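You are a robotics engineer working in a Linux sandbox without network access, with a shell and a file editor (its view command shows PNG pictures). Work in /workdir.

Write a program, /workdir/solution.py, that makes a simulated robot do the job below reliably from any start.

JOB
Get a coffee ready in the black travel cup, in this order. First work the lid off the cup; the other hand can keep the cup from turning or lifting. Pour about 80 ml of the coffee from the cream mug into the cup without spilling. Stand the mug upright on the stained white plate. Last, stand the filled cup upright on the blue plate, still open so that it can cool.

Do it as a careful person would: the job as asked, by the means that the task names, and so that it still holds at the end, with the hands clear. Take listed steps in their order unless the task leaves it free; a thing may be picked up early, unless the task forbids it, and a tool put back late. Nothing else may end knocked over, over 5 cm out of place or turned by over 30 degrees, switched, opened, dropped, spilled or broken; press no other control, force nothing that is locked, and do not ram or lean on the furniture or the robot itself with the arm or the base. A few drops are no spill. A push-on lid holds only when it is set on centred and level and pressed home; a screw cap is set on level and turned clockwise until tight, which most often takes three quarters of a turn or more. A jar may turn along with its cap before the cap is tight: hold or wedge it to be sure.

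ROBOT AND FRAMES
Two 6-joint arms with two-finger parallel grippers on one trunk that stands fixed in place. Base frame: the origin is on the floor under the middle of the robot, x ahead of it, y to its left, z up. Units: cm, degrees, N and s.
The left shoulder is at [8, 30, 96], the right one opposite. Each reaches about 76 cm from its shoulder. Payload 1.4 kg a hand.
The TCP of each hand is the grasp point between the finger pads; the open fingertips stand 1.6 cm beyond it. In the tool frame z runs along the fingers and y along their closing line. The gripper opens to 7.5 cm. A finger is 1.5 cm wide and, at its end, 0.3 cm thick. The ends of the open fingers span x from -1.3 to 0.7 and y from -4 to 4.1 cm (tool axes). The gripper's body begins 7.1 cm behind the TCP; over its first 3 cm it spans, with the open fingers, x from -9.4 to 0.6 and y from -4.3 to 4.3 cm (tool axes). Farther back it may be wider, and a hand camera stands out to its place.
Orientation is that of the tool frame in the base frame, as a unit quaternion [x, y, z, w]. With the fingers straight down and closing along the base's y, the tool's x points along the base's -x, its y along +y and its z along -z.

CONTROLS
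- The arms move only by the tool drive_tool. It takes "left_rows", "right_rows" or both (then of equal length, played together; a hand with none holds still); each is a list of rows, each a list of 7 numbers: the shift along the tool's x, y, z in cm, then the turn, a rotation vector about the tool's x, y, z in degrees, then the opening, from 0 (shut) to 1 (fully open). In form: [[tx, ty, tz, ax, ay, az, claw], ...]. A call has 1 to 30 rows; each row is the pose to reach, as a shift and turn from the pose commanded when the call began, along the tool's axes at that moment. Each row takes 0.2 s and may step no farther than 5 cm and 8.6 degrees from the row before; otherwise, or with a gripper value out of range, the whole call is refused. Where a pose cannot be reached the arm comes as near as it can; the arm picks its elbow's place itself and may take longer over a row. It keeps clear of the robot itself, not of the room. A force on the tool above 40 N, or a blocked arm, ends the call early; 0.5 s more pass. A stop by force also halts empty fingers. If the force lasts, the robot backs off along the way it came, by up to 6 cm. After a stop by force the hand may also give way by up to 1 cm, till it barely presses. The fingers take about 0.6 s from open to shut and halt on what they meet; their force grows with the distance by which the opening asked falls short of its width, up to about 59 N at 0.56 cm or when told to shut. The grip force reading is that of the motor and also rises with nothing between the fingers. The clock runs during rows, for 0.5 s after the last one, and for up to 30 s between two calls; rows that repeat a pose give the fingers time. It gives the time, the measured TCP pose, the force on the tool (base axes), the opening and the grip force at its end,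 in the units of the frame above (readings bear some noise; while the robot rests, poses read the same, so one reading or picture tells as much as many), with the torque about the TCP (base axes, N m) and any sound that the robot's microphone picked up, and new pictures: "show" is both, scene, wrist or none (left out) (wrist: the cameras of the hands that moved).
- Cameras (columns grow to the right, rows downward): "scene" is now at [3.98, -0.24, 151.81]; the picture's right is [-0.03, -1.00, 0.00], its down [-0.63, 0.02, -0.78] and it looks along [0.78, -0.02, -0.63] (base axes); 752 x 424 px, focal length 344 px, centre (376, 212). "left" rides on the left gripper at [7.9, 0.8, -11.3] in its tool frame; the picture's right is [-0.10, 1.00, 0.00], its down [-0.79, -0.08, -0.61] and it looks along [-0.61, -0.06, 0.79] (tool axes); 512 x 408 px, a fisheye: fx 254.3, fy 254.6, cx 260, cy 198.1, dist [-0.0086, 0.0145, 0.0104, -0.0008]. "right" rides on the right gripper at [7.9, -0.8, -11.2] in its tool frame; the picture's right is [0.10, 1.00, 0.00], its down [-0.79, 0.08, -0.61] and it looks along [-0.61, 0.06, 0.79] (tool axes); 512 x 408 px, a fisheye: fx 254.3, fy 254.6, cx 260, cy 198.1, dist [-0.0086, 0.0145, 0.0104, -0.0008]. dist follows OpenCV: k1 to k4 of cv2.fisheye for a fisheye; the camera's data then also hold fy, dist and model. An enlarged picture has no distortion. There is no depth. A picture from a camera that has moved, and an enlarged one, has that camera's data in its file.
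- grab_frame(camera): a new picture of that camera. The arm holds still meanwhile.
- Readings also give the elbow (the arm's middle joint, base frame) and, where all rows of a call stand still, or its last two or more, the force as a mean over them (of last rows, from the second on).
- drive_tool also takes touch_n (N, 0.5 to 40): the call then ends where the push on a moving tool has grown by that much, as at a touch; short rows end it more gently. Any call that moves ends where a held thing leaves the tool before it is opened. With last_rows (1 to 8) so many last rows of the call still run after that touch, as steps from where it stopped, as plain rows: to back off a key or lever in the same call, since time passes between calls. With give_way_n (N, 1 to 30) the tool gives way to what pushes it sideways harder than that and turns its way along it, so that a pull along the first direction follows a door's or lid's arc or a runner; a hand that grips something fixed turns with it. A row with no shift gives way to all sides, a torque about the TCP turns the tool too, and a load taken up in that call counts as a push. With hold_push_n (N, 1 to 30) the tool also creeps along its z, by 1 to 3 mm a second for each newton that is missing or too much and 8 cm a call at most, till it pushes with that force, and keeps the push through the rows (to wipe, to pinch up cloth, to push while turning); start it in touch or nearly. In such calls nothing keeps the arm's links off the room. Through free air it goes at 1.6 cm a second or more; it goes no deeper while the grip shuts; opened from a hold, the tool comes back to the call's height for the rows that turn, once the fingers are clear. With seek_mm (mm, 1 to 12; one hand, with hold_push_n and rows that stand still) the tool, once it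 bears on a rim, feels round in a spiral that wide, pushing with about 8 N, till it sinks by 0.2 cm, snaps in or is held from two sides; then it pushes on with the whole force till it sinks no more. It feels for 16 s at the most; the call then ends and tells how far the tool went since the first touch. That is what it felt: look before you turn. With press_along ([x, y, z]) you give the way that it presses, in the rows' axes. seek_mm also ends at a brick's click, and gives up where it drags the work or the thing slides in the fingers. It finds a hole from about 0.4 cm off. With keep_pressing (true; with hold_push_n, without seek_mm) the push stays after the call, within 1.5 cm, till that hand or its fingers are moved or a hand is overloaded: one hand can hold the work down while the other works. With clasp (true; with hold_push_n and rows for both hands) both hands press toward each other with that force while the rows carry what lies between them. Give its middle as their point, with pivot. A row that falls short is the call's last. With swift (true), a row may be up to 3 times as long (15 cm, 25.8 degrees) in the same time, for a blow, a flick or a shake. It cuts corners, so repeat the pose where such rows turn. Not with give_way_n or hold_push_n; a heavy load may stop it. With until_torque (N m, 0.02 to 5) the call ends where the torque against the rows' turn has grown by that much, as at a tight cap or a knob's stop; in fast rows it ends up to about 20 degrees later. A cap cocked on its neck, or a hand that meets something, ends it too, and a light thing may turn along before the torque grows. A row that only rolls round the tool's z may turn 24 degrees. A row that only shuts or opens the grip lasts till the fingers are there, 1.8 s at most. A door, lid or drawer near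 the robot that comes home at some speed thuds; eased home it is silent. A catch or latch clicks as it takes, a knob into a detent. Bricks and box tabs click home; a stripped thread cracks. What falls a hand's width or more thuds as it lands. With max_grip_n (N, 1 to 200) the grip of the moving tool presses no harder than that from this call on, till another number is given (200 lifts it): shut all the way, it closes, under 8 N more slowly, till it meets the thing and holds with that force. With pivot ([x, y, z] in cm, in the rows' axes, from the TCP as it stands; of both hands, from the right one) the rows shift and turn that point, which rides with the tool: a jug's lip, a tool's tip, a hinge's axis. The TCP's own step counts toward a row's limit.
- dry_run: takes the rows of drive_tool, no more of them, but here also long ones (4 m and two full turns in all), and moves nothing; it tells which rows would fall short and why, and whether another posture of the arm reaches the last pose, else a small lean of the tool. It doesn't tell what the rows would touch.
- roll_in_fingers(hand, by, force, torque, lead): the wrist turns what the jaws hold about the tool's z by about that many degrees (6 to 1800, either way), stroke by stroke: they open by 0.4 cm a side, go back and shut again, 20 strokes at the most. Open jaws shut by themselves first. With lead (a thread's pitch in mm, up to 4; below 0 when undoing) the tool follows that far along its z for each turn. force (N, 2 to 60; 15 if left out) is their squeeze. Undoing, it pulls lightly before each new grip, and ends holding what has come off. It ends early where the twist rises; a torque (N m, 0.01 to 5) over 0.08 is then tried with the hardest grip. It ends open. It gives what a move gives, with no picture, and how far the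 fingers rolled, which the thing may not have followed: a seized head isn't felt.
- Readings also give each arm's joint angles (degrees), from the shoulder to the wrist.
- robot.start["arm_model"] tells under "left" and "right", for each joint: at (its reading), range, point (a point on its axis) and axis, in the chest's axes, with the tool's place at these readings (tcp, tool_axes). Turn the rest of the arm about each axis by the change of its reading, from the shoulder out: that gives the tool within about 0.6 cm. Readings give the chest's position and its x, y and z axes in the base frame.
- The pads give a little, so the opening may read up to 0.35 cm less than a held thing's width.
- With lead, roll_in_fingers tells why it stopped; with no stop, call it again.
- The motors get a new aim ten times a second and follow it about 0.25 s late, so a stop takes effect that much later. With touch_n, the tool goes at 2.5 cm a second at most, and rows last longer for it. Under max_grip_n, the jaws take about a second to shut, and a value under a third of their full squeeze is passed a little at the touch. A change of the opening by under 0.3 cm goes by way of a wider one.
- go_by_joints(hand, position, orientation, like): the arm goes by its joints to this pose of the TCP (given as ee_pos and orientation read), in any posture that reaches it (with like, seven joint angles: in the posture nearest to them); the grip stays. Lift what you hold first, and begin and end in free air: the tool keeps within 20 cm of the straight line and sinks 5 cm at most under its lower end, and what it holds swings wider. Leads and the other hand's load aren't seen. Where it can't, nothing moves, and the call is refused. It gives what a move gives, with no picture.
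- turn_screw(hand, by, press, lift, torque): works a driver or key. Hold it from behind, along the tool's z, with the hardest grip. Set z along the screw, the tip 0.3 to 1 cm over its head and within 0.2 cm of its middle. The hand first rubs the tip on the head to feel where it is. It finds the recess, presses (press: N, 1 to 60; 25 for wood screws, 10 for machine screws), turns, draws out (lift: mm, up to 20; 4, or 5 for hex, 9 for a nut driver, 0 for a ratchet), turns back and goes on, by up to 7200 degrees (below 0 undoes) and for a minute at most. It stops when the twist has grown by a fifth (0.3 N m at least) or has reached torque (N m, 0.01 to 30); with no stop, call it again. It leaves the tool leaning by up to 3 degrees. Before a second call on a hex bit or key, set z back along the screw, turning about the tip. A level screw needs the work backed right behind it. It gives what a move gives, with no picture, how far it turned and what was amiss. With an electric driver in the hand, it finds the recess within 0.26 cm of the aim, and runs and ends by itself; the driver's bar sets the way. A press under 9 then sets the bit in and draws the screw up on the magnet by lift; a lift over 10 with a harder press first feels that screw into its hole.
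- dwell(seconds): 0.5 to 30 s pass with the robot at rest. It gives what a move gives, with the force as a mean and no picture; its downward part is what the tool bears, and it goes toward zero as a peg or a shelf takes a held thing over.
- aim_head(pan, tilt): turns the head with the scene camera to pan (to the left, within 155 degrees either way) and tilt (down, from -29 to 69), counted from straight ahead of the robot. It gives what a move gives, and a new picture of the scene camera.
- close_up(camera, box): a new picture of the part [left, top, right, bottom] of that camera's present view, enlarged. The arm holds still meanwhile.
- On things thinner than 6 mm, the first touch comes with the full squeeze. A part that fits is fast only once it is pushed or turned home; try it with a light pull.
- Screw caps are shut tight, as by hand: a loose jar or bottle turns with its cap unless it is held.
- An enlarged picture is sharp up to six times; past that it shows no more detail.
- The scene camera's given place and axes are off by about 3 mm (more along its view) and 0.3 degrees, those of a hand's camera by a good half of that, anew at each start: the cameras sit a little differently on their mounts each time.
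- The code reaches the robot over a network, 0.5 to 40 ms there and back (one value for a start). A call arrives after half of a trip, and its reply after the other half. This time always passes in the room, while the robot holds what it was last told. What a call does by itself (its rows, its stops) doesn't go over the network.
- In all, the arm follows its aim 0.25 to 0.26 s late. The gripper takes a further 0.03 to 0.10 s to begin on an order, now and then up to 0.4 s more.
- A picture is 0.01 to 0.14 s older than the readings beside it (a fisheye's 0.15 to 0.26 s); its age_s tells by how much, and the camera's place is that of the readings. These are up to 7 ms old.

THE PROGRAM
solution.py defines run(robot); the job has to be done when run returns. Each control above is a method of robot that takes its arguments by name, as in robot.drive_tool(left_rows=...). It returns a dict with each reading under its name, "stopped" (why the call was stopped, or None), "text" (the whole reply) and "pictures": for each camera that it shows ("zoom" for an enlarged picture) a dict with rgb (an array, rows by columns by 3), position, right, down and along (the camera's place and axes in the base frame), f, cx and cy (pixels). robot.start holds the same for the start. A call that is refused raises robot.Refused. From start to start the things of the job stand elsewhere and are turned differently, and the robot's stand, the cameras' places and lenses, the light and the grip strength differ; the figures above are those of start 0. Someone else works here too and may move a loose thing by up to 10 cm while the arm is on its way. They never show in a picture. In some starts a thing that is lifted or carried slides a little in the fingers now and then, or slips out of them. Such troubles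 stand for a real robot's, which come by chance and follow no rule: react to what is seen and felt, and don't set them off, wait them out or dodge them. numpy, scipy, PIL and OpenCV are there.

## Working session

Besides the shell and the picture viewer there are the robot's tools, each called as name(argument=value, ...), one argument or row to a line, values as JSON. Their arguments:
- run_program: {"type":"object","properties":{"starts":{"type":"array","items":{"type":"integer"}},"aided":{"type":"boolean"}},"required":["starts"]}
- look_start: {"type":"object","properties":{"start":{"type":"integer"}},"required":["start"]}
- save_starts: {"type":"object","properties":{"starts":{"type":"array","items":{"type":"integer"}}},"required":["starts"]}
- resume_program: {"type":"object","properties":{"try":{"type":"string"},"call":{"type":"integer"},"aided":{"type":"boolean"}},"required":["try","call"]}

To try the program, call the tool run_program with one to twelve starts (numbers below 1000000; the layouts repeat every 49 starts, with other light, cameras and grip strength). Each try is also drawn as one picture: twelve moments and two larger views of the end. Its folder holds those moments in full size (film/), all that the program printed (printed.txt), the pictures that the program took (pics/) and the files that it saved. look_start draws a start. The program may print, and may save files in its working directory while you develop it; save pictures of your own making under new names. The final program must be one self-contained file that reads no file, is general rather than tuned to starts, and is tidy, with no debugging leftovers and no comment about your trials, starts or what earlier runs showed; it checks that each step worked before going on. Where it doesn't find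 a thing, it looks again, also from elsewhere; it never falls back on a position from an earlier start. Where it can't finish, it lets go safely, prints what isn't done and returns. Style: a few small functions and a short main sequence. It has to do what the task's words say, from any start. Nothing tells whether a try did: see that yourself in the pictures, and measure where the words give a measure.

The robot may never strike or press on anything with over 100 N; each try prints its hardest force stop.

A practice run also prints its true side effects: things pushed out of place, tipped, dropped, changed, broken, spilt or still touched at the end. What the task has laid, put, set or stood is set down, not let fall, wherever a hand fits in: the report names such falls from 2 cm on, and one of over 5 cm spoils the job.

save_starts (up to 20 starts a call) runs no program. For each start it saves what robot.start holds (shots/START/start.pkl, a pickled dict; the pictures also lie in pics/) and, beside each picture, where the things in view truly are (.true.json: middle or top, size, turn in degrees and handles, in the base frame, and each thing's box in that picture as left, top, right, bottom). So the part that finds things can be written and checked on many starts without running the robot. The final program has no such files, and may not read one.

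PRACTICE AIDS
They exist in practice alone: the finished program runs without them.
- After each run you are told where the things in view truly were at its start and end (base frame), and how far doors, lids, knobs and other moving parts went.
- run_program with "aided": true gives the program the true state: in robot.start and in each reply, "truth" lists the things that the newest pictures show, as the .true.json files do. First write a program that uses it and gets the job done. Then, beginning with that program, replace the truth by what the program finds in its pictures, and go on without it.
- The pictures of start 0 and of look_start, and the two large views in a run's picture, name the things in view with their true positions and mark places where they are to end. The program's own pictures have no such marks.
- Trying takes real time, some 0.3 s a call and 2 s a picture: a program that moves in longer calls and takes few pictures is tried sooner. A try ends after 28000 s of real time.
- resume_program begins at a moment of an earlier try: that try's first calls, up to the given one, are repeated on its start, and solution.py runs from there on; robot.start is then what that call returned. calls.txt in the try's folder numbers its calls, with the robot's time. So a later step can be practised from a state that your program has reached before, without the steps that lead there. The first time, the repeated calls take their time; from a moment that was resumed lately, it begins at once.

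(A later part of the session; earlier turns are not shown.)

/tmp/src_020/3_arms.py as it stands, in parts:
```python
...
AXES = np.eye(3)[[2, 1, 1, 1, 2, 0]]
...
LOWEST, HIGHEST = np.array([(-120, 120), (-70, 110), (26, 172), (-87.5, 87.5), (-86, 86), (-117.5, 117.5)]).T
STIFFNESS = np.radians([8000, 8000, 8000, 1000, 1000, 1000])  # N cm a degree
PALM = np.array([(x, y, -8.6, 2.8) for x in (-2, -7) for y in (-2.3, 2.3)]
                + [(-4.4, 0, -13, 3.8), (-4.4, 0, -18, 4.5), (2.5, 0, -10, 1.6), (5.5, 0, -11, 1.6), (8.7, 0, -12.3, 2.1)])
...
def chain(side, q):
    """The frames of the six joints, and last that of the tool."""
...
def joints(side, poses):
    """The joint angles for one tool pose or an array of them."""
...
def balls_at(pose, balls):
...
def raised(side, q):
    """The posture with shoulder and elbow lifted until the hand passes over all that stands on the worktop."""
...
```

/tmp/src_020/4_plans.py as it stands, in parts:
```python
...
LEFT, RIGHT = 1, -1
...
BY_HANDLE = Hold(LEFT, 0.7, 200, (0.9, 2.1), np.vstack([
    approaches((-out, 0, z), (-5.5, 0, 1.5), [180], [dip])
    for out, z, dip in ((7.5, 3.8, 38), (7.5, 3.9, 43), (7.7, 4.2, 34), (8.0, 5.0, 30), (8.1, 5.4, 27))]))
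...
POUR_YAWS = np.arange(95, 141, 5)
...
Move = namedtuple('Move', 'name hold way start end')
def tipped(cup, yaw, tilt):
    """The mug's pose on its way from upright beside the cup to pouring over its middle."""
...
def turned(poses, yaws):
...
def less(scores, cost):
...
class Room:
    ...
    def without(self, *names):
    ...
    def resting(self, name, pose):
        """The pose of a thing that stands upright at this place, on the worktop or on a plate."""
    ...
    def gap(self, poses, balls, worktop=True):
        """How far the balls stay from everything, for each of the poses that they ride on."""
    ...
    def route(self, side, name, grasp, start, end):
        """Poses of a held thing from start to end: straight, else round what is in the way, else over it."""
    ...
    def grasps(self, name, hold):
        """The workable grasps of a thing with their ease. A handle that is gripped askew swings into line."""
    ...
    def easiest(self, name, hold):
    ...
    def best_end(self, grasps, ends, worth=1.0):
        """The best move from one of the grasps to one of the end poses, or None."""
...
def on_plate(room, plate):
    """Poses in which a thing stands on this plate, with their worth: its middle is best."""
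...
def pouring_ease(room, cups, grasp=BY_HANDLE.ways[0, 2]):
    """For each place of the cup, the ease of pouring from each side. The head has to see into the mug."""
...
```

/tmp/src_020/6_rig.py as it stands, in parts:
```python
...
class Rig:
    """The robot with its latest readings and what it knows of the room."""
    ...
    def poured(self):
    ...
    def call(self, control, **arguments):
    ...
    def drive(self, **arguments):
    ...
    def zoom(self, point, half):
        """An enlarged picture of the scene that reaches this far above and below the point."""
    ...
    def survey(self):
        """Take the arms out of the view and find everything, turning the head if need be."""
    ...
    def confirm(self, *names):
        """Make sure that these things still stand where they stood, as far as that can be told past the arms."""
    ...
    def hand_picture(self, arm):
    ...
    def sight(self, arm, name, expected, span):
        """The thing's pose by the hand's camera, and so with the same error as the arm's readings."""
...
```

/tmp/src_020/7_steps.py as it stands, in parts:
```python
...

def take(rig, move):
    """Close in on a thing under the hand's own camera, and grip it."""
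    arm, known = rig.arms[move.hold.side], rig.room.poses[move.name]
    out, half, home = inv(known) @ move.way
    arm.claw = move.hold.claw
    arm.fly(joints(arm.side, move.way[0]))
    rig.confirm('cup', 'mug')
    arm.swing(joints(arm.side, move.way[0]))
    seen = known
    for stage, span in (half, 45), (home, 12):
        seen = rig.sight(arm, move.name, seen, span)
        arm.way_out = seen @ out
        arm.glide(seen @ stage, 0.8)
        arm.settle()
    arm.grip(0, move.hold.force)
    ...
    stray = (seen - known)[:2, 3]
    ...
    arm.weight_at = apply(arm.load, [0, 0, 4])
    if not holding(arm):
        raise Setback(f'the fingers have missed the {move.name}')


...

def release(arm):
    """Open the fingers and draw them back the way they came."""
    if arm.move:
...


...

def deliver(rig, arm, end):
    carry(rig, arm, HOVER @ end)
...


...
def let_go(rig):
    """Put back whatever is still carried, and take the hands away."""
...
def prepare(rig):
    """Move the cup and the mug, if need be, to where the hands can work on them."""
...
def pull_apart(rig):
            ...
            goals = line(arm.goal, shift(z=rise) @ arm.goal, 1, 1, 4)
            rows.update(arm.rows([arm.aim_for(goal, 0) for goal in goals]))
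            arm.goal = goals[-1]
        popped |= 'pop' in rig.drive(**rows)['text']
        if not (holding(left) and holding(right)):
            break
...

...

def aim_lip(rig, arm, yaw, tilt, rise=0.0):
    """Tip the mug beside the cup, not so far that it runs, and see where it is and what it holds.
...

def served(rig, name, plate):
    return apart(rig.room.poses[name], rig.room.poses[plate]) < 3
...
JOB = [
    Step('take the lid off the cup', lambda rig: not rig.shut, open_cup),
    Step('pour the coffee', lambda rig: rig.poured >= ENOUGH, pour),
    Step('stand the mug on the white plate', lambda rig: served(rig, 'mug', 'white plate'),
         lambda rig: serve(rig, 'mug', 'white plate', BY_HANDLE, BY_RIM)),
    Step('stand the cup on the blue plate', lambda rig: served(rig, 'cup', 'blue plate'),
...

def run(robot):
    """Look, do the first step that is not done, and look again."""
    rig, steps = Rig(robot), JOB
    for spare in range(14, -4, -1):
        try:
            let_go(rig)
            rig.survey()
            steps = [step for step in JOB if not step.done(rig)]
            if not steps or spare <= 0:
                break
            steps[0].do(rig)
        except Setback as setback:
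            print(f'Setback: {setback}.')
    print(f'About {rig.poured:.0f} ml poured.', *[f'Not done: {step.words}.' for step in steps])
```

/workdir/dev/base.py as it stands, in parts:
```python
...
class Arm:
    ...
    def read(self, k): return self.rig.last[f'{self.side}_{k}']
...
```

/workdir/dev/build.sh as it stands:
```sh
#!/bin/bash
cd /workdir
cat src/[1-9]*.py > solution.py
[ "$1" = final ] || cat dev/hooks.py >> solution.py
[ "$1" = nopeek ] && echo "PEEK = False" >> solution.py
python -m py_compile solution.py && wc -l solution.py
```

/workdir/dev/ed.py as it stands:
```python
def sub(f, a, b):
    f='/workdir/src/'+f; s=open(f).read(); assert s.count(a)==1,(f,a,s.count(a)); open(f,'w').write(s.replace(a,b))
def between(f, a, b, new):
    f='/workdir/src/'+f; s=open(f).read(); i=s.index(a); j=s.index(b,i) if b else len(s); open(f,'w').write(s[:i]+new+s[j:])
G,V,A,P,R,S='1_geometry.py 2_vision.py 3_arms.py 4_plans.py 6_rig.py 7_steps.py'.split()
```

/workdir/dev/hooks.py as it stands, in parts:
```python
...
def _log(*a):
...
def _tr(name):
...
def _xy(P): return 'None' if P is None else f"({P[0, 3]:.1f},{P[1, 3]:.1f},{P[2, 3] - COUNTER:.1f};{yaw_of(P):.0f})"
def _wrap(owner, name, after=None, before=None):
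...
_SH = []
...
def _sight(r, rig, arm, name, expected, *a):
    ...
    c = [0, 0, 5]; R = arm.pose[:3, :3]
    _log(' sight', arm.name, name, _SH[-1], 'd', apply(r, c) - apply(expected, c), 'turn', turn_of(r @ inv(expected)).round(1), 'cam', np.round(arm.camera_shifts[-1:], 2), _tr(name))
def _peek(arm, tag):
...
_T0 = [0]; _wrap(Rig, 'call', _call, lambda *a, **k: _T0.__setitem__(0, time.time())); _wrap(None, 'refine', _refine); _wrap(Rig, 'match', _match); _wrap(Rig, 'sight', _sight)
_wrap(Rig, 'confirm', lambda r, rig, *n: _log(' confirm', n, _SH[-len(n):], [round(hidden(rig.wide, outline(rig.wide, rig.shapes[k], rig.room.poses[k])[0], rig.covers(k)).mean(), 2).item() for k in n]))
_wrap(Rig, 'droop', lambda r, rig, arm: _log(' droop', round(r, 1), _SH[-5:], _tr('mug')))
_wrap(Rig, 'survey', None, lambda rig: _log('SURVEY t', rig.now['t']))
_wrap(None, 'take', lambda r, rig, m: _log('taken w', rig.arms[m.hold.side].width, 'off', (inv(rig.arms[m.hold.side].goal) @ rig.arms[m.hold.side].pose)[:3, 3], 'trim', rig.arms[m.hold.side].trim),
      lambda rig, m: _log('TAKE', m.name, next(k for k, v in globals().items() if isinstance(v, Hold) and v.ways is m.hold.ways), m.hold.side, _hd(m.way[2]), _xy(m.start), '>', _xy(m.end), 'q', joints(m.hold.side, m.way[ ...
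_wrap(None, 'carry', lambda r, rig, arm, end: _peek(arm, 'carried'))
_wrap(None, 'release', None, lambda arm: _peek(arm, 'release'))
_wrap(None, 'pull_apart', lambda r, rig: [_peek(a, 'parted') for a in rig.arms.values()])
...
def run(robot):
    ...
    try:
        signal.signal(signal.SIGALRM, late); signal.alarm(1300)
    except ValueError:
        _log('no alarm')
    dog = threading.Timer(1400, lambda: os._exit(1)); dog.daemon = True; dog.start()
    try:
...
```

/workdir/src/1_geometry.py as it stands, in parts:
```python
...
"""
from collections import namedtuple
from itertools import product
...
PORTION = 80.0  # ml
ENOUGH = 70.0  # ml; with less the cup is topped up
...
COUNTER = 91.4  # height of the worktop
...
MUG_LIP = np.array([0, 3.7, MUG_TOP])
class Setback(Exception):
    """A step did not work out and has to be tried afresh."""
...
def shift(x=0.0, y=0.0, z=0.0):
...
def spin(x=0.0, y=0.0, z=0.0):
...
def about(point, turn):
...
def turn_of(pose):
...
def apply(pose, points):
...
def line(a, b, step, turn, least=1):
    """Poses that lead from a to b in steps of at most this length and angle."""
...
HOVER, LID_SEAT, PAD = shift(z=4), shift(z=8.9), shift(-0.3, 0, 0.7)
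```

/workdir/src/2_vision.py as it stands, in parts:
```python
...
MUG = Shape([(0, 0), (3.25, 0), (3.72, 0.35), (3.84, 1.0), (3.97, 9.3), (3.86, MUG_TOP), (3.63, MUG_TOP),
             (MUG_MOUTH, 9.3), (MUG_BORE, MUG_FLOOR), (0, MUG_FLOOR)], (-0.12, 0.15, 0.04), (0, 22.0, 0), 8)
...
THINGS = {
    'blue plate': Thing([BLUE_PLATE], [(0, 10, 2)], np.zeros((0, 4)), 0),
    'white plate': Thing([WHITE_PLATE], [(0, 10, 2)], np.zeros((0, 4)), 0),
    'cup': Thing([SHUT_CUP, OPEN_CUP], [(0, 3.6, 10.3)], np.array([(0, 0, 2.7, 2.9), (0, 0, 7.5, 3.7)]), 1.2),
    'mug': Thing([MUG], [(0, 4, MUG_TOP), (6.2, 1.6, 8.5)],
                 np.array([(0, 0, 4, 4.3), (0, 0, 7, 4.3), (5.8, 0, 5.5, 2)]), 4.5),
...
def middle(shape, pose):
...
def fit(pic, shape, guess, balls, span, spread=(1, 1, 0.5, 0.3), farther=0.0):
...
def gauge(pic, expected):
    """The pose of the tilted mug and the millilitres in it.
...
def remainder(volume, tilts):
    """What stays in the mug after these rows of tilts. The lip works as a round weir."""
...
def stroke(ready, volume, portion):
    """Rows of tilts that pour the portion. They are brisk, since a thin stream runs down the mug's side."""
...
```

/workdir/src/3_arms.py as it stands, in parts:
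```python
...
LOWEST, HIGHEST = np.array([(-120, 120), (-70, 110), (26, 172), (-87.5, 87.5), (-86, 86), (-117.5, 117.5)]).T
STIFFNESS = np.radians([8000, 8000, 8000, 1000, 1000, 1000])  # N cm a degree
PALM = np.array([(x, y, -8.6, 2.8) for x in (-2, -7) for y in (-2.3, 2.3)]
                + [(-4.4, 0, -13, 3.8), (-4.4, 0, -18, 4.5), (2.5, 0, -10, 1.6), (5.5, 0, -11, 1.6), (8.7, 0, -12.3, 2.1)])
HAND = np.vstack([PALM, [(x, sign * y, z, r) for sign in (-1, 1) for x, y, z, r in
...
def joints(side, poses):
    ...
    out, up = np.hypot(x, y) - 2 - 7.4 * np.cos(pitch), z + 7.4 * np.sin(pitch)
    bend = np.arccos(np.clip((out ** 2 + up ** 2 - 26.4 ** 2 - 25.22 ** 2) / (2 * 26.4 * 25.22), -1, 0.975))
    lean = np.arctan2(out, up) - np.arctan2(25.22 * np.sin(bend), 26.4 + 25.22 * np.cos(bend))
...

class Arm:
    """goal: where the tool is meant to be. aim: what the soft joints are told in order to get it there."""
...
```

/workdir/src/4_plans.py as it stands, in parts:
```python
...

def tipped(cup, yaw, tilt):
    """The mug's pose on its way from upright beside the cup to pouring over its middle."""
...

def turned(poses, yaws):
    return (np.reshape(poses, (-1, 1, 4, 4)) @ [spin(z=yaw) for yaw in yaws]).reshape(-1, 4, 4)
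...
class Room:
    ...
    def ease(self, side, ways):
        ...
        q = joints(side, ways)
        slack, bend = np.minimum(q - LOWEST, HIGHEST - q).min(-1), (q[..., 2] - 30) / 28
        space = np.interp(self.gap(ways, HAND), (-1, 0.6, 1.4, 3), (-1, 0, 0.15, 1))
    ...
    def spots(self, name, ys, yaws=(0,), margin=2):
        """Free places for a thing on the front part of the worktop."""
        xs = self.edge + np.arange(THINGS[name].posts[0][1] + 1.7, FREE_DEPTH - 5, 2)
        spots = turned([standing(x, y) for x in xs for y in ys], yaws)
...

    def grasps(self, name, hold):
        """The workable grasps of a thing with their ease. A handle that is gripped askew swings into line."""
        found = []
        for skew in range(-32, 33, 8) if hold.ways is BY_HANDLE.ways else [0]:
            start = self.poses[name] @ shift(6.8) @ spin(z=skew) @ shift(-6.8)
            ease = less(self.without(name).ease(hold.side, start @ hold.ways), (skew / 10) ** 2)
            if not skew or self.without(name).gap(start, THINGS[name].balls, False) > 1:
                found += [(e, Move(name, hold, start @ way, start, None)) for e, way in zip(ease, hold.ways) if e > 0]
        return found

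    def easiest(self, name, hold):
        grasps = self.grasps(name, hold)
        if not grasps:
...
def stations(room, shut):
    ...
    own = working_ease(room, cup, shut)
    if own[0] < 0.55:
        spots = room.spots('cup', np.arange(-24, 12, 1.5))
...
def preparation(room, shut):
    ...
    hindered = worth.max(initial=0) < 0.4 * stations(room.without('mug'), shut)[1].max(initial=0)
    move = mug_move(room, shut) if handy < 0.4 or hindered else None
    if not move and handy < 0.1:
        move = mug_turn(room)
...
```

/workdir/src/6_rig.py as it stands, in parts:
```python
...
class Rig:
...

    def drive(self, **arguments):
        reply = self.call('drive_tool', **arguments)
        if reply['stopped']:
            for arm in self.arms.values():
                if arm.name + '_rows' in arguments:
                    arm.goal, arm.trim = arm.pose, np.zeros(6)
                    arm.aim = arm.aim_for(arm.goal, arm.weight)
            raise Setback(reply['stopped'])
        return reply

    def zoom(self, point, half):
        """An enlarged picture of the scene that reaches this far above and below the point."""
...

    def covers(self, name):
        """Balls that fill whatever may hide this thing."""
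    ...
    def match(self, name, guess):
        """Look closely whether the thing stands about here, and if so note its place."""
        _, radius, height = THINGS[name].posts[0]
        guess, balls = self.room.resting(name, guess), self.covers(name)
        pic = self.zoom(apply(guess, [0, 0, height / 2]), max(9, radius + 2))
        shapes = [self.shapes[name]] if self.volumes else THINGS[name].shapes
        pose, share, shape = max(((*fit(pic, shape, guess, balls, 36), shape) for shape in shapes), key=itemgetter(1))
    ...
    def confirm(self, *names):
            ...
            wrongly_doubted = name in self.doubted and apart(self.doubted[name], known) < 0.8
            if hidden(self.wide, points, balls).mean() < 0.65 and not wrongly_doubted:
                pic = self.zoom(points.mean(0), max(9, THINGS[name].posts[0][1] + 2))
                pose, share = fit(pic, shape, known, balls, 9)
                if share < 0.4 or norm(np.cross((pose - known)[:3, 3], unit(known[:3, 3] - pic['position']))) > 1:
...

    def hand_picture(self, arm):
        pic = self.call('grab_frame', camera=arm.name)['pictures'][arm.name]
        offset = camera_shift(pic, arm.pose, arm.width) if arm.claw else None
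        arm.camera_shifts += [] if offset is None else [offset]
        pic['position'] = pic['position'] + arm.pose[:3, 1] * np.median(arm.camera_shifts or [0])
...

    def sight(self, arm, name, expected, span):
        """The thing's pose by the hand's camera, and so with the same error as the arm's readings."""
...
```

View /workdir/pics/m.png

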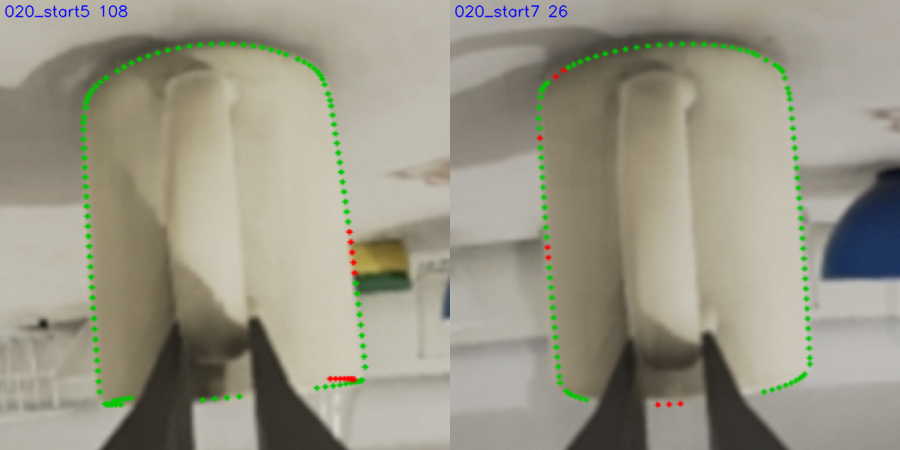

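```bash
cd /workdir && python - <<'E'
exec(open('dev/ed.py').read())
sub(A,"# N cm a degree\n","# N cm a degree\nFRICTION = np.array([0.2, 0.55, 0.45, 0.4, 0.35, 0.3])  # degrees by which a moving joint trails its aim\n")
sub(A,"-1, 0.975))","-1, 0.962))")
between(A,'class Arm:',None,'''def paced(side, start, goals):
    """The goals with more between them where elbow or wrist is nearly straight: there the hand strays when hurried."""
    poses = np.array([start, *goals])
    strain = 1 / np.maximum(np.sin(np.radians(joints(side, poses)[:, [2, 4]] + [-13.76, 90])), 0.25)
    counts = 1 + np.int32(np.abs(np.diff(strain, axis=0)).max(1) / 0.1)
    return [pose for a, b, count in zip(poses, poses[1:], counts) for pose in line(a, b, np.inf, np.inf, count)]


class Arm:
    """goal: where the tool is meant to be. aim: what the soft joints are told in order to get it there.

    The two differ by the sag under the weight in the hand, by a push against friction and by a trim.
    """

    def __init__(self, rig, name, side):
        self.rig, self.name, self.side = rig, name, side
        self.claw, self.weight, self.weight_at, self.droop = 1.0, 0.0, np.zeros(3), 0.0
        self.move = self.grasp = self.load = self.way_out = None
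        self.camera_shifts = []
        self.regain()

    @property
    def pose(self):
        turn = Rotation.from_quat(self.rig.now[self.name + '_orientation']).as_rotvec(degrees=True)
        return shift(*self.rig.now[self.name + '_ee_pos']) @ spin(*turn)

    @property
    def width(self):
        return self.rig.now[self.name + '_gripper_width']

    @property
    def holding(self):
        return self.move is not None and self.move.hold.widths[0] < self.width < self.move.hold.widths[1]

    @property
    def lag(self):
        return joints(self.side, self.goal) - joints(self.side, self.pose)

    def regain(self):
        """Reckon afresh from where the tool has come to rest."""
        self.goal, self.weight = self.pose, self.weight * self.holding
        self.trim = self.push = np.zeros(6)
        self.aim = self.aim_for(self.goal)

    def body(self):
        """Balls that fill the arm, the hand and the fingers."""
        fingers = [(-0.2 - 0.4 * back, sign * (self.width / 2 + 0.2 + 0.24 * back), 1.4 - back, 0.45 + 0.25 * back)
                   for back in np.arange(0, 7.5, 0.6) for sign in (-1, 1)]
        bends = chain(self.side, joints(self.side, self.pose))[1:5, :3, 3]
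        links = np.linspace(bends[:-1], bends[1:], 6, endpoint=False).reshape(-1, 3)
        return np.vstack([balls_at(self.pose, np.vstack([PALM, fingers])), np.c_[links, np.full(len(links), 5)]])

    def aim_for(self, goal, trim=0.0):
        """Take this pose as the goal and add this to the trim. Returns the aim that leads there."""
        q = joints(self.side, goal)
        self.push = np.clip(self.push + 10 * (q - joints(self.side, self.goal) + trim), -1, 1)
        self.goal, self.trim = goal, self.trim + trim
        frames = chain(self.side, q)[:6]
        axes = np.einsum('kij,kj->ki', frames[:, :3, :3], AXES)
        sag = self.weight * np.cross(axes, apply(goal, self.weight_at) - frames[:, :3, 3])[:, 2] / STIFFNESS
        q += sag + self.trim + self.push * FRICTION * (1 + self.weight / 10)
        return chain(self.side, np.clip(q, LOWEST, HIGHEST))[-1]

    def rows(self, aims):
        moves, self.aim = inv(self.aim) @ np.array(aims), aims[-1]
        return {self.name + '_rows': [np.r_[move[:3, 3], turn_of(move), self.claw].tolist() for move in moves]}

    def follow(self, goals, weight=None, brisk=False):
        """Pass through the goals, one a row, while the weight that the arm allows for changes to the given one.

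        A heavy load is left resting on the joints' friction: an arm that ends far below its aim counts as blocked.
        """
        goals, aims = goals if brisk else paced(self.side, self.goal, goals), [self.aim]
        weights = np.linspace(self.weight, self.weight if weight is None else weight, len(goals) + 1)
        for goal, self.weight in zip(goals, weights[1:]):
            aims += line(aims[-1], self.aim_for(goal), 4.8, 8.5)
        if self.weight > 3:
            self.push = np.array([0, 1, 1, 1, 0, 0])
            aims += [aims[-1], self.aim_for(self.goal)]
        for k in range(1, len(aims), 30):
            self.rig.drive(**self.rows(aims[k:k + 30]))

    def glide(self, goal, step=1.2, weight=None):
        self.follow(line(self.goal, goal, step, 4 * step, 1 if weight is None else 5), weight)

    def settle(self, tolerance=0.12):
        """Trim the aim until the tool reads its goal."""
        for _ in range(4):
            if np.abs((inv(self.goal) @ self.pose)[:3, 3] / [2, 1, 2]).max() < tolerance:
                return
            self.rig.drive(**self.rows([self.aim_for(self.goal, np.clip(0.8 * self.lag, -1.2, 1.2))] * 2))

    def relax(self):
        """Stop pushing: take the place where the tool is as its goal."""
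        self.trim = np.zeros(6)
        self.glide(self.pose)

    def swing(self, *postures):
        self.trim, path = np.zeros(6), [joints(self.side, self.goal)]
        for q in postures:
            count = 2 + int(np.abs(q - path[-1]) @ [1.3, 1.3, 1, 1, 1, 1] / 5.8)
            path += list(np.linspace(path[-1], q, count)[1:])
        self.follow([chain(self.side, q)[-1] for q in path[1:]])

    def fly(self, q):
        """Take the empty hand up and across until it hovers over this posture."""
        self.swing(*[raised(self.side, p) for p in np.linspace(joints(self.side, self.goal), q, 7)])

    def park(self):
        """Take the hand out of the view. How far it rests from its goal there corrects the reckoning of the aim."""
        q = np.array([45 * self.side, -12, 92, 75, 0, 0])
        if self.goal[2, 3] < COUNTER:
            self.glide(shift(z=COUNTER + 10 - self.goal[2, 3]) @ self.goal, 2.5)
        if np.abs(joints(self.side, self.goal) - q).max() > 5:
            self.fly(q)
            self.rig.call('dwell', seconds=0.5)
            self.aim = chain(self.side, joints(self.side, self.aim) - self.lag)[-1]

    def grip(self, claw, force=200):
        self.claw = claw
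        self.rig.drive(**self.rows([self.aim] * 3), max_grip_n=force)


''')
between(R,'    def drive(','    def zoom(','''    def drive(self, **arguments):
        reply = self.call('drive_tool', **arguments)
        if reply['stopped']:
            self.call('dwell', seconds=1.5)
            for arm in self.arms.values():
                if arm.name + '_rows' in arguments:
                    arm.regain()
            raise Setback(reply['stopped'])
        return reply

''')
between(R,'    def sight(',None,'''    def sight(self, arm, name, expected):
        """The thing's pose by the hand's camera, and so with the same error as the arm's readings."""
        pic, shape, balls = self.hand_picture(arm), self.shapes[name], self.covers(name)
        fits = [fit(pic, shape, expected, balls, span, (2, 2, 2, 5), farther)
                for span, farther in [(9, 0), *product([45], (-0.12, -0.06, 0, 0.06, 0.12))]]
        pose, share = max(fits, key=lambda f: f[1] - 0.02 * norm(middle(shape, f[0]) - middle(shape, expected)))
        if share < 0.45:
            raise Setback(f'the {name} is not where the hand expects it')
        return pose

    def hang(self, arm):
        """How far the pads have slid on the mug's handle, and by how many degrees it has swung down between them."""
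        pic, balls = self.hand_picture(arm), self.covers('mug')
        guesses = [arm.pose @ PAD @ spin(y=angle) @ inv(PAD) @ arm.load @ shift(z=-drop)
                   for drop in (0, 1.5, 3, 4.5) for angle in (0, 10, 20, 30)]
        pose, share = max((fit(pic, MUG, guess, balls, 12, (1, 0.7, 1, 5)) for guess in guesses), key=itemgetter(1))
        if share < 0.65:
            return np.zeros(3), arm.droop
        return ((inv(pose) @ arm.pose - inv(arm.load)) @ PAD)[:3, 3], max(0, turn_of(inv(pose) @ arm.pose @ arm.load)[1])


''')
sub(R,'''    def hand_picture(self, arm):
''','''    def hand_picture(self, arm):
        """A picture of the hand's camera, once the arm has come to rest, with the camera's place corrected."""
        self.call('dwell', seconds=1)
''')
sub(R,".mean() < 0.65 and",".mean() < 0.55 and")
sub(R,'''        _, radius, height = THINGS[name].posts[0]
        guess, balls = self.room.resting(name, guess), self.covers(name)
        pic = self.zoom(apply(guess, [0, 0, height / 2]), max(9, radius + 2))
''','''        guess, balls = self.room.resting(name, guess), self.covers(name)
        pic = self.portrait(name, guess)
''')
sub(R,'''                pic = self.zoom(points.mean(0), max(9, THINGS[name].posts[0][1] + 2))
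''','''                pic = self.portrait(name, known)
''')
sub(R,'''    def covers(''','''    def portrait(self, name, pose):
        return self.zoom(middle(self.shapes[name], pose), max(9, THINGS[name].posts[0][1] + 2))

    def covers(''')
between(P,'def tipped(','def turned(','''def tipped(cup, yaw, tilt, near=0.0):
    """The pose of the mug when it is tipped toward the cup: beside it, or with near = 1 over its mouth."""
    short = (1 - near) * np.interp(tilt, (0, 40), (8.5, 6.2)) + near * 1.85
    above = np.interp(tilt, (0, 35, 45, 55, 68, 80, 95), (3.5, 3.8, 3.3, 2.6, 2.1, 1.7, 1.5))
    lip = shift(*cup[:3, 3]) @ spin(z=yaw + max(0, 42 - tilt)) @ shift(0, -short, 10 + above)
    return lip @ spin(x=-tilt) @ shift(*-MUG_LIP)


''')
sub(P,"(q[..., 2] - 30) / 28","(q[..., 2] - 30) / 34")
sub(P,"THINGS[name].posts[0][1] + 1.7","THINGS[name].posts[0][1] + 1.5")
between(P,'    def grasps(','    def easiest(','''    def grasps(self, name, hold):
        """The workable grasps of a thing with their ease. A handle that is gripped askew swings into line."""
        found, by_handle = [], hold.ways is BY_HANDLE.ways
        for skew in range(-32, 33, 8) if by_handle else [0]:
            start = self.poses[name] @ shift(6.8) @ spin(z=skew) @ shift(-6.8)
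            cost = (skew / 10) ** 2 + by_handle * np.arange(len(hold.ways)) ** 2 / 10
            ease = less(self.without(name).ease(hold.side, start @ hold.ways), cost)
            if not skew or self.without(name).gap(start, THINGS[name].balls, False) > 1:
                found += [(e, Move(name, hold, start @ way, start, None)) for e, way in zip(ease, hold.ways) if e > 0]
        return found

''')
sub(P,"if handy < 0.4 or hindered","if handy < 0.25 or hindered")
sub(P,"handy < 0.1:","handy < 0.06:")
sub(P,"if own[0] < 0.55:","if own[0] < 0.5:")
between(S,'def take(','def deliver(','''def eased(side, way, tilt):
    """The approach with as much of its tilt taken back as the arm needs to stay clear of full stretch."""
    ways = np.array([about(way[2, :3, 3], -part * tilt) @ way for part in np.linspace(0, 1, 6)])
    return ways[np.minimum(joints(side, ways[:, 1:])[..., 2].min(1), 43).argmax()]


def take(rig, move):
    """Close in on a thing under the hand's own camera, and grip it."""
    arm, known = rig.arms[move.hold.side], rig.room.poses[move.name]
    arm.claw, seen, way = move.hold.claw, known, move.way
    arm.fly(joints(arm.side, way[0]))
    rig.confirm('cup', 'mug')
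    arm.swing(joints(arm.side, way[0]))
    for look in range(4):
        seen, before = rig.sight(arm, move.name, seen), way
        way = eased(arm.side, seen @ inv(known) @ move.way, turn_of(seen @ inv(known)))
        arm.way_out, last = way[0], look == 3 or look > 0 and norm((way - before)[2, :3, 3]) < 0.7
        arm.glide(way[2 if last else 1], 0.8)
        arm.settle()
        if last:
            break
    arm.grip(0, move.hold.force)
    arm.move, arm.load = move, inv(arm.goal) @ seen @ inv(known) @ move.start
    stray = (seen - known)[:2, 3]
    arm.grasp = inv(shift(*stray - np.clip(stray, -1.5, 1.5)) @ move.start) @ arm.goal
    arm.weight_at = apply(arm.load, [0, 0, 4])
    if not arm.holding:
        raise Setback(f'the fingers have missed the {move.name}')


def sits_firmly(rig, arm):
    """Check that the thing is still held, and allow for any slide of a handle. Returns whether it sits as it did."""
    if not arm.holding:
        raise Setback(f'the {arm.move.name} has slipped out of the fingers')
    slid, arm.droop = rig.hang(arm) if arm.move.hold.ways is BY_HANDLE.ways else (np.zeros(3), 0.0)
    if norm(slid) > 1.4:
        arm.grasp, arm.load = shift(*slid) @ arm.grasp, arm.load @ shift(*-slid)
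    return norm(slid) < 2 and arm.droop < 14


def lift(rig, arm):
    name = arm.move.name
    rig.room, arm.trim = rig.room.without(name), np.zeros(6)
    arm.glide(HOVER @ arm.goal, 0.7, THINGS[name].weight + rig.poured / (100 if name == 'cup' else -100))
    return sits_firmly(rig, arm)


def carry(rig, arm, end):
    """Take what the hand holds to this pose, higher by as much as it droops and weighs the hand down."""
    name, start, end = arm.move.name, arm.goal @ inv(arm.grasp), shift(z=arm.droop / 6 + arm.weight / 8) @ end
    start = shift(z=max(0, (end - start)[2, 3])) @ start
    path = rig.room.route(arm.side, name, inv(arm.load), start, end)
    if path is None:
        raise Setback(f'there is no free way for the {name}')
    arm.follow([*line(arm.goal, start @ arm.grasp, 1, 4), *path @ arm.grasp])
    return sits_firmly(rig, arm)


def release(rig, arm):
    """Open the fingers and draw them back the way they came. If the thing has fallen, they rise clear of it first."""
    if arm.move:
        fallen = not arm.holding and arm.move.name not in rig.room.poses
        arm.glide(shift(z=3 * fallen) @ arm.goal, weight=0)
        arm.relax()
        arm.way_out = arm.goal @ inv(arm.move.way[2]) @ arm.move.way[0]
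        arm.grip(arm.move.hold.claw)
        arm.move = None
    if arm.way_out is not None:
        way_out, arm.way_out = arm.way_out, None
        arm.glide(way_out)


def put(rig, arm, end):
    """Lower what the hand holds till it bears on its support, and let go."""
    arm.glide(end @ arm.grasp, 0.6)
    arm.glide(shift(z=-0.8) @ end @ arm.grasp, 0.3, 0)
    rig.room.poses[arm.move.name] = rig.room.resting(arm.move.name, end)
    release(rig, arm)


''')
s=open('src/7_steps.py').read().replace('holding(arm)','arm.holding').replace('holding(left) and holding(right)','left.holding and right.holding').replace('        release(arm)','        release(rig, arm)'); open('src/7_steps.py','w').write(s)
sub(S,'''            rows.update(arm.rows([arm.aim_for(goal, 0) for goal in goals]))
            arm.goal = goals[-1]
''','''            rows.update(arm.rows([arm.aim_for(goal) for goal in goals]))
''')
between(S,'def aim_lip(','def served(','''def aim_lip(rig, arm, yaw, tilt):
    """Tip the mug beside the cup, not so far that it runs, and see where it is and what it holds.

    Returns how far its lip was off the aim, and the millilitres.
    """
    target = tipped(rig.room.poses['cup'], yaw, tilt)
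    arm.glide(target @ arm.grasp, 0.7)
    rig.call('dwell', seconds=1.5)
    mug, volume = gauge(rig.zoom(apply(target, MUG_LIP), 10), target)
    arm.grasp = inv(mug) @ arm.pose
    return norm(apply(mug, MUG_LIP) - apply(target, MUG_LIP)), volume


def pour_once(rig, arm, yaw, ready):
    """Bring the lip over the cup, tip out what is missing and draw back, all in one movement."""
    tilts = stroke(ready, rig.volumes[-1], PORTION - rig.poured)
    ramp = [(ready, near) for near in (0.06, 0.2, 0.4, 0.6, 0.8, 0.94, 1)]
    rows = ramp + [(tilt, 1) for tilt in tilts] + ramp[::-2] + [(ready, 0)]
    rig.volumes.append(remainder(rig.volumes[-1], tilts))
    arm.follow([tipped(rig.room.poses['cup'], yaw, *row) @ arm.grasp for row in rows],
               THINGS['mug'].weight - rig.poured / 100, brisk=True)


def fill(rig, arm, yaw):
    """Pour, measuring the coffee in the mug before and after, and top up if too little has run."""
    aim_lip(rig, arm, yaw, 38)
    readings = [aim_lip(rig, arm, yaw, 48)[1]]
    for ready in 52, 59, 59, 59:
        for _ in range(4):
            miss, volume = aim_lip(rig, arm, yaw, ready)
            readings.append(volume)
            if len(readings) > 2 and miss < 0.6:
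                break
        rig.volumes.append(np.median(readings))
        if rig.poured >= ENOUGH:
            return
        if miss > 1.5:
            raise Setback("the mug's lip does not come to rest where it should")
        rig.confirm('cup')
        pour_once(rig, arm, yaw, ready)
        readings = rig.volumes[-1:]


def pour(rig):
    """Fill the cup and, with the same grasp if that reaches, stand the mug on its plate."""
    prepare(rig)
    arm, cup, move = rig.arms[LEFT], rig.room.poses['cup'], rig.room.easiest('mug', BY_HANDLE)
    ease = pouring_ease(rig.room, cup[None], inv(move.start) @ move.way[2])[0]
    if ease.max() <= 0:
        raise Setback('the hand has no room to pour')
    take(rig, move)
    yaw, grasp = POUR_YAWS[ease.argmax()], arm.grasp @ arm.load
    if not (lift(rig, arm) and carry(rig, arm, tipped(cup, yaw, 0))):
        raise Setback('the mug hangs too loosely for pouring')
    rig.confirm('cup')
    try:
        fill(rig, arm, yaw)
    finally:
        if arm.holding:
            arm.glide(shift(z=1) @ tipped(cup, yaw, 42) @ arm.grasp)
            arm.grasp = grasp @ inv(arm.load)
            arm.glide(shift(z=2) @ tipped(cup, yaw, 0) @ arm.grasp)
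            sits_firmly(rig, arm)
    move = rig.room.best_end([(1, move)], *on_plate(rig.room, 'white plate'))
    if move:
        deliver(rig, arm, move.end)


''')
between(S,'def run(',None,'''def run(robot):
    """Look, do the first step that is not done, and look again. A setback that keeps recurring ends the work."""
    rig, steps, setbacks = Rig(robot), JOB, Counter()
    for spare in range(16, -4, -1):
        try:
            let_go(rig)
            if spare < 0 or max(setbacks.values(), default=0) > 4:
                break
            rig.survey()
            steps = [step for step in JOB if not step.done(rig)]
            if not steps or not spare:
                break
            steps[0].do(rig)
        except Setback as setback:
            print(f'Setback: {setback}.')
            setbacks[str(setback)] += 1
    print(f'About {rig.poured:.0f} ml poured.', *[f'Not done: {step.words}.' for step in steps])
''')
sub(G,"from collections import namedtuple","from collections import Counter, namedtuple")
h=open('dev/hooks.py').read()
h=h.replace("_wrap(Rig, 'droop', lambda r, rig, arm: _log(' droop', round(r, 1), _SH[-5:], _tr('mug')))","_wrap(Rig, 'hang', lambda r, rig, arm: _log(' hang', r[0].round(1), round(r[1], 1), max(_SH[-16:]), 'read', _xy(arm.pose @ inv(arm.grasp)), _tr('mug')))")
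h=h.replace("_wrap(None, 'release', None, lambda arm:","_wrap(None, 'release', None, lambda rig, arm:")
h=h.replace("_log(' sight', arm.name, name, _SH[-1], 'd'","_log(' sight', arm.name, name, max(_SH[-6:]), 'd'")
h=h.replace("_SH[-len(n):], [round","_SH[len(_SH) - len(n):], [round")
h=h.replace("signal.alarm(1300)","signal.alarm(3000)").replace("Timer(1400","Timer(3100")
h=h.replace("'trim', rig.arms[m.hold.side].trim)","'trim', rig.arms[m.hold.side].trim.round(1), 'q3', joints(m.hold.side, rig.arms[m.hold.side].goal)[2].round())")
open('dev/hooks.py','w').write(h)
E
dev/build.sh; cat dev/p2.py; python dev/p2.py
```

```text
1309 solution.py
exec(open('/workdir/dev/env.py').read())
sys.path.insert(0,'/workdir/dev'); from layouts import layout
def room_of(i):
    l=layout(i)
    return Room(l['edge'],{'cup':standing(*l['cup']),'mug':standing(*l['mug']),'white plate':standing(*l['white']),'blue plate':standing(*l['blue'])})
def hd(P): return f"h{yaw_of(P@spin(y=-90)):.0f}/d{tilt_of(P)-90:.0f}"
def xy(P): return f"({P[0,3]:.0f},{P[1,3]:.0f},{yaw_of(P):.0f})"
nr=np.random.default_rng(1)
def noisy(m): return shift(*nr.normal(0,0.6,2))@m.end@spin(z=nr.normal(0,8) if m.hold.ways is BY_RIM.ways else 0)
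def sim(R):
    out=[]
    try:
        for shut in (True,False):
            for k in range(5):
                m=preparation(R,shut)
                if not m: break
                out.append(f"{m.name}{'RL'[m.hold.side>0] if m.hold.ways is BY_RIM.ways else ''}{xy(m.start)}>{xy(m.end)}{hd(m.way[2])}"); R=R.having(**{m.name:R.resting(m.name,noisy(m))})
            else: raise Setback('loop')
            if shut:
                e=opening_ease(R,R.poses['cup'][None])[0]; a,b=np.unravel_index(e.argmax(),e.shape)
                if e.max()<=0: raise Setback('open')
                g=shift(z=-8.9)@BY_LID.ways[b,2]; L=lid_place(R,g)
                out.append(f"open{e.max():.1f} {hd(BY_WAIST.ways[a,2])} {hd(g)} lid{xy(L@g)}t{tilt_of(L):.0f}"); R=R.having(lid=R.resting('lid',shift(*nr.normal(0,1,2))@L))
        if not R.grasps('mug',BY_HANDLE): raise Setback('handle')
        e,m=max(R.grasps('mug',BY_HANDLE),key=lambda g:g[0]); pe=pouring_ease(R,R.poses['cup'][None],inv(m.start)@m.way[2])[0]; out.append(f'handle{e:.1f} {hd(m.way[2])} pour{pe.max():.1f}@{POUR_YAWS[pe.argmax()]}')
        if pe.max()<=0: raise Setback('pour')
        g=inv(m.start)@m.way[2]; T=shift(z=1)@tipped(R.poses['cup'],POUR_YAWS[pe.argmax()],0)
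        if R.route(LEFT,'mug',g,HOVER@m.start,T) is None: raise Setback('route')
        m2=R.without('white plate').best_end([(1,m)],turned(shift(z=PLATE_WELL)@R.poses['white plate'],AROUND))
        if not m2 or R.route(LEFT,'mug',g,T,HOVER@m2.end) is None: out.append('REGRASP')
        for n,p,h in (('mug','white plate',BY_HANDLE),('cup','blue plate',BY_TOP)):
            m=R.without(p).transfer(n,[h],turned(shift(z=PLATE_WELL)@R.poses[p],AROUND))
            if not m: raise Setback('plate '+n)
            R=R.having(**{n:m.end}); out.append(hd(m.end@inv(m.start)@m.way[2]))
    except Setback as s: return False,out+['FAIL '+str(s)]
    return True,out
if len(sys.argv)==1:
    for i in range(20):
        t=time.time(); ok,out=sim(room_of(i)); print(i,*out,round(time.time()-t,1))
else:
    rng=np.random.default_rng(int(sys.argv[1])); N=int(sys.argv[2]); bad=0
    for k in range(N):
        for _ in range(10000):
            U=rng.uniform; e=rng.choice([31.8,36.8,46.8,51.8],p=[.15,.4,.25,.2]); dy=rng.choice([21.5,26.5,31.5,31.5,36.5])
            R=Room(e,{'cup':standing(e+U(3.7,28.4),dy+U(-40,-23)),'mug':standing(e+U(4,27),dy+U(-29,-12),U(-180,180)),'white plate':standing(e+U(9,16),dy+U(0,13)),'blue plate':standing(e+U(8,24),dy+U(-66,-49))})
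            if norm(apply(R.poses['mug'],[7.2,0,0])[:2]-[8,30])>66 or any(norm(R.poses[n][:2,3]-[8,-30])>66 for n in ('cup','blue plate')): continue
            n=rng.choice(list(R.poses)); a=U(0,6.3); d=U(0,float(sys.argv[3]))
            R.poses[n]=shift(d*np.cos(a),d*np.sin(a))@R.poses[n]
            if R.poses[n][0,3]>R.edge+THINGS[n].posts[0][1]*0.8 and all(apart(q,p)>THINGS[n].posts[0][1]+THINGS[o].posts[0][1]+5 for o,p in R.poses.items() for n,q in R.poses.items() if o!=n): break
        ok,out=sim(R); bad+=not ok
        if not ok: print(k%20,R.edge,*[o[0]+xy(p) for o,p in R.poses.items()],*out)
    print('bad',bad,'of',N)
0 mugL(57,5,62)>(57,14,125)h-58/d35 cup(61,-12,0)>(57,-10,0)h0/d40 open0.6 h84/d38 h-70/d20 lid(57,2,170)t0 handle1.0 h-52/d38 pour0.8@115 h-30/d38 h-20/d25 3.6
1 mugL(53,7,81)>(52,11,155)h-69/d40 cup(62,-15,0)>(48,-10,0)h0/d40 open1.0 h88/d46 h-70/d25 lid(44,2,170)t16 handle1.0 h-23/d38 pour1.0@95 h-20/d38 h-30/d40 3.7
2 mugL(37,20,36)>(37,20,125)h-64/d50 cup(60,-2,0)>(47,-2,0)h20/d35 open1.0 h98/d46 h-90/d25 lid(37,5,130)t16 handle1.0 h-55/d38 pour1.0@105 h-30/d38 h-20/d40 3.6
3 mugL(50,9,-129)>(54,14,-175)h21/d45 cup(64,-13,0)>(50,-6,0)h0/d35 open0.9 h94/d46 h-70/d25 lid(42,3,150)t16 handle1.0 h13/d38 pour1.0@100 h10/d38 h-30/d40 3.6
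4 mugL(49,8,-5)>(42,17,110)h-85/d35 cup(56,-8,0)>(44,-2,0)h-10/d40 open1.0 h102/d46 h-55/d30 lid(42,-18,150)t8 handle1.0 h-53/d38 pour1.0@105 h-50/d38 h-20/d40 3.4
5 mugL(57,13,-148)>(52,11,155)h12/d40 open1.0 h100/d46 h-60/d25 lid(44,-16,150)t8 handle0.9 h-38/d38 pour1.0@105 h-40/d38 h-20/d40 0.8
6 cup(63,6,0)>(42,0,0)h30/d20 mugL(47,14,-136)>(48,17,-175)h-6/d50 open0.7 h100/d46 h-70/d25 lid(42,24,110)t24 handle1.0 h4/d38 pour1.0@105 h0/d38 h-20/d40 1.5
7 mug(73,1,-176)>(64,8,-175)h4/d27 open0.9 h80/d46 h-80/d15 lid(54,-2,-170)t16 handle1.0 h5/d38 pour0.6@105 h-0/d38 h-20/d20 0.7
8 cup(61,3,0)>(42,-6,0)h40/d25 open0.9 h102/d46 h-60/d35 lid(42,18,110)t16 handle1.0 h-15/d38 pour1.0@100 h-20/d38 h-20/d40 0.7
9 mugL(41,9,72)>(52,14,155)h-88/d45 cup(60,1,0)>(44,2,0)h10/d30 open1.0 h104/d46 h-70/d25 lid(42,-9,-170)t0 handle1.0 h-25/d38 pour1.0@110 h-30/d38 h-10/d40 2.3
10 mugL(58,5,-94)>(52,8,-175)h16/d30 open0.9 h96/d46 h-60/d25 lid(42,-21,150)t8 handle1.0 h7/d38 pour1.0@95 h10/d38 h-30/d40 0.7
11 mugL(42,12,-70)>(46,14,-175)h30/d35 cup(61,8,0)>(42,-2,0)h50/d20 open0.8 h100/d46 h-55/d25 lid(42,-16,130)t16 handle1.0 h7/d38 pour1.0@105 h10/d38 h-20/d40 2.1
12 mugL(67,12,65)>(52,20,140)h-35/d25 open0.4 h96/d42 h-65/d25 lid(52,54,150)t8 handle1.0 h-43/d38 pour1.0@110 h-40/d38 h0/d35 2.1
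13 mugL(51,14,-138)>(48,23,-175)h-8/d50 cup(48,-1,0)>(42,6,0)h10/d40 open1.0 h108/d46 h-70/d25 lid(42,-8,-170)t8 handle1.0 h7/d38 pour1.0@115 h10/d38 h-10/d40 2.3
14 cup(60,-9,0)>(57,-10,0)h10/d40 open0.6 h82/d46 h-70/d20 lid(59,3,150)t16 handle0.3 h-21/d34 pour0.8@115 h-20/d34 h-20/d30 1.3
15 mugL(41,6,-36)>(37,2,-175)h34/d30 cup(59,0,0)>(49,-3,40)h40/d35 open0.7 h94/d46 h-95/d25 lid(39,-13,150)t16 handle1.0 h4/d38 pour1.0@105 h-0/d38 h-20/d40 2.3
16 cup(53,-15,0)>(42,-9,0)h-30/d40 open0.9 h92/d46 h-65/d35 lid(42,14,130)t16 handle1.0 h-6/d38 pour1.0@95 h-10/d38 h-30/d40 1.4
17 mugL(43,13,67)>(52,14,155)h-83/d35 cup(56,4,0)>(44,2,0)h60/d30 open1.0 h104/d46 h-65/d25 lid(42,-12,170)t16 handle1.0 h-20/d38 pour1.0@110 h-20/d38 h-10/d40 2.7
18 mugL(54,11,20)>(52,17,125)h-80/d25 cup(54,-2,0)>(52,-9,0)h0/d40 open1.0 h88/d46 h-70/d25 lid(52,2,130)t16 handle1.0 h-61/d38 pour0.9@105 h-40/d38 h10/d20 3.3
19 mugL(48,3,-111)>(52,14,155)h29/d30 cup(60,-3,0)>(44,2,0)h10/d35 open1.0 h104/d46 h-65/d25 lid(42,-11,-170)t8 handle1.0 h-21/d38 pour1.0@110 h-20/d38 h-10/d40 2.6
```

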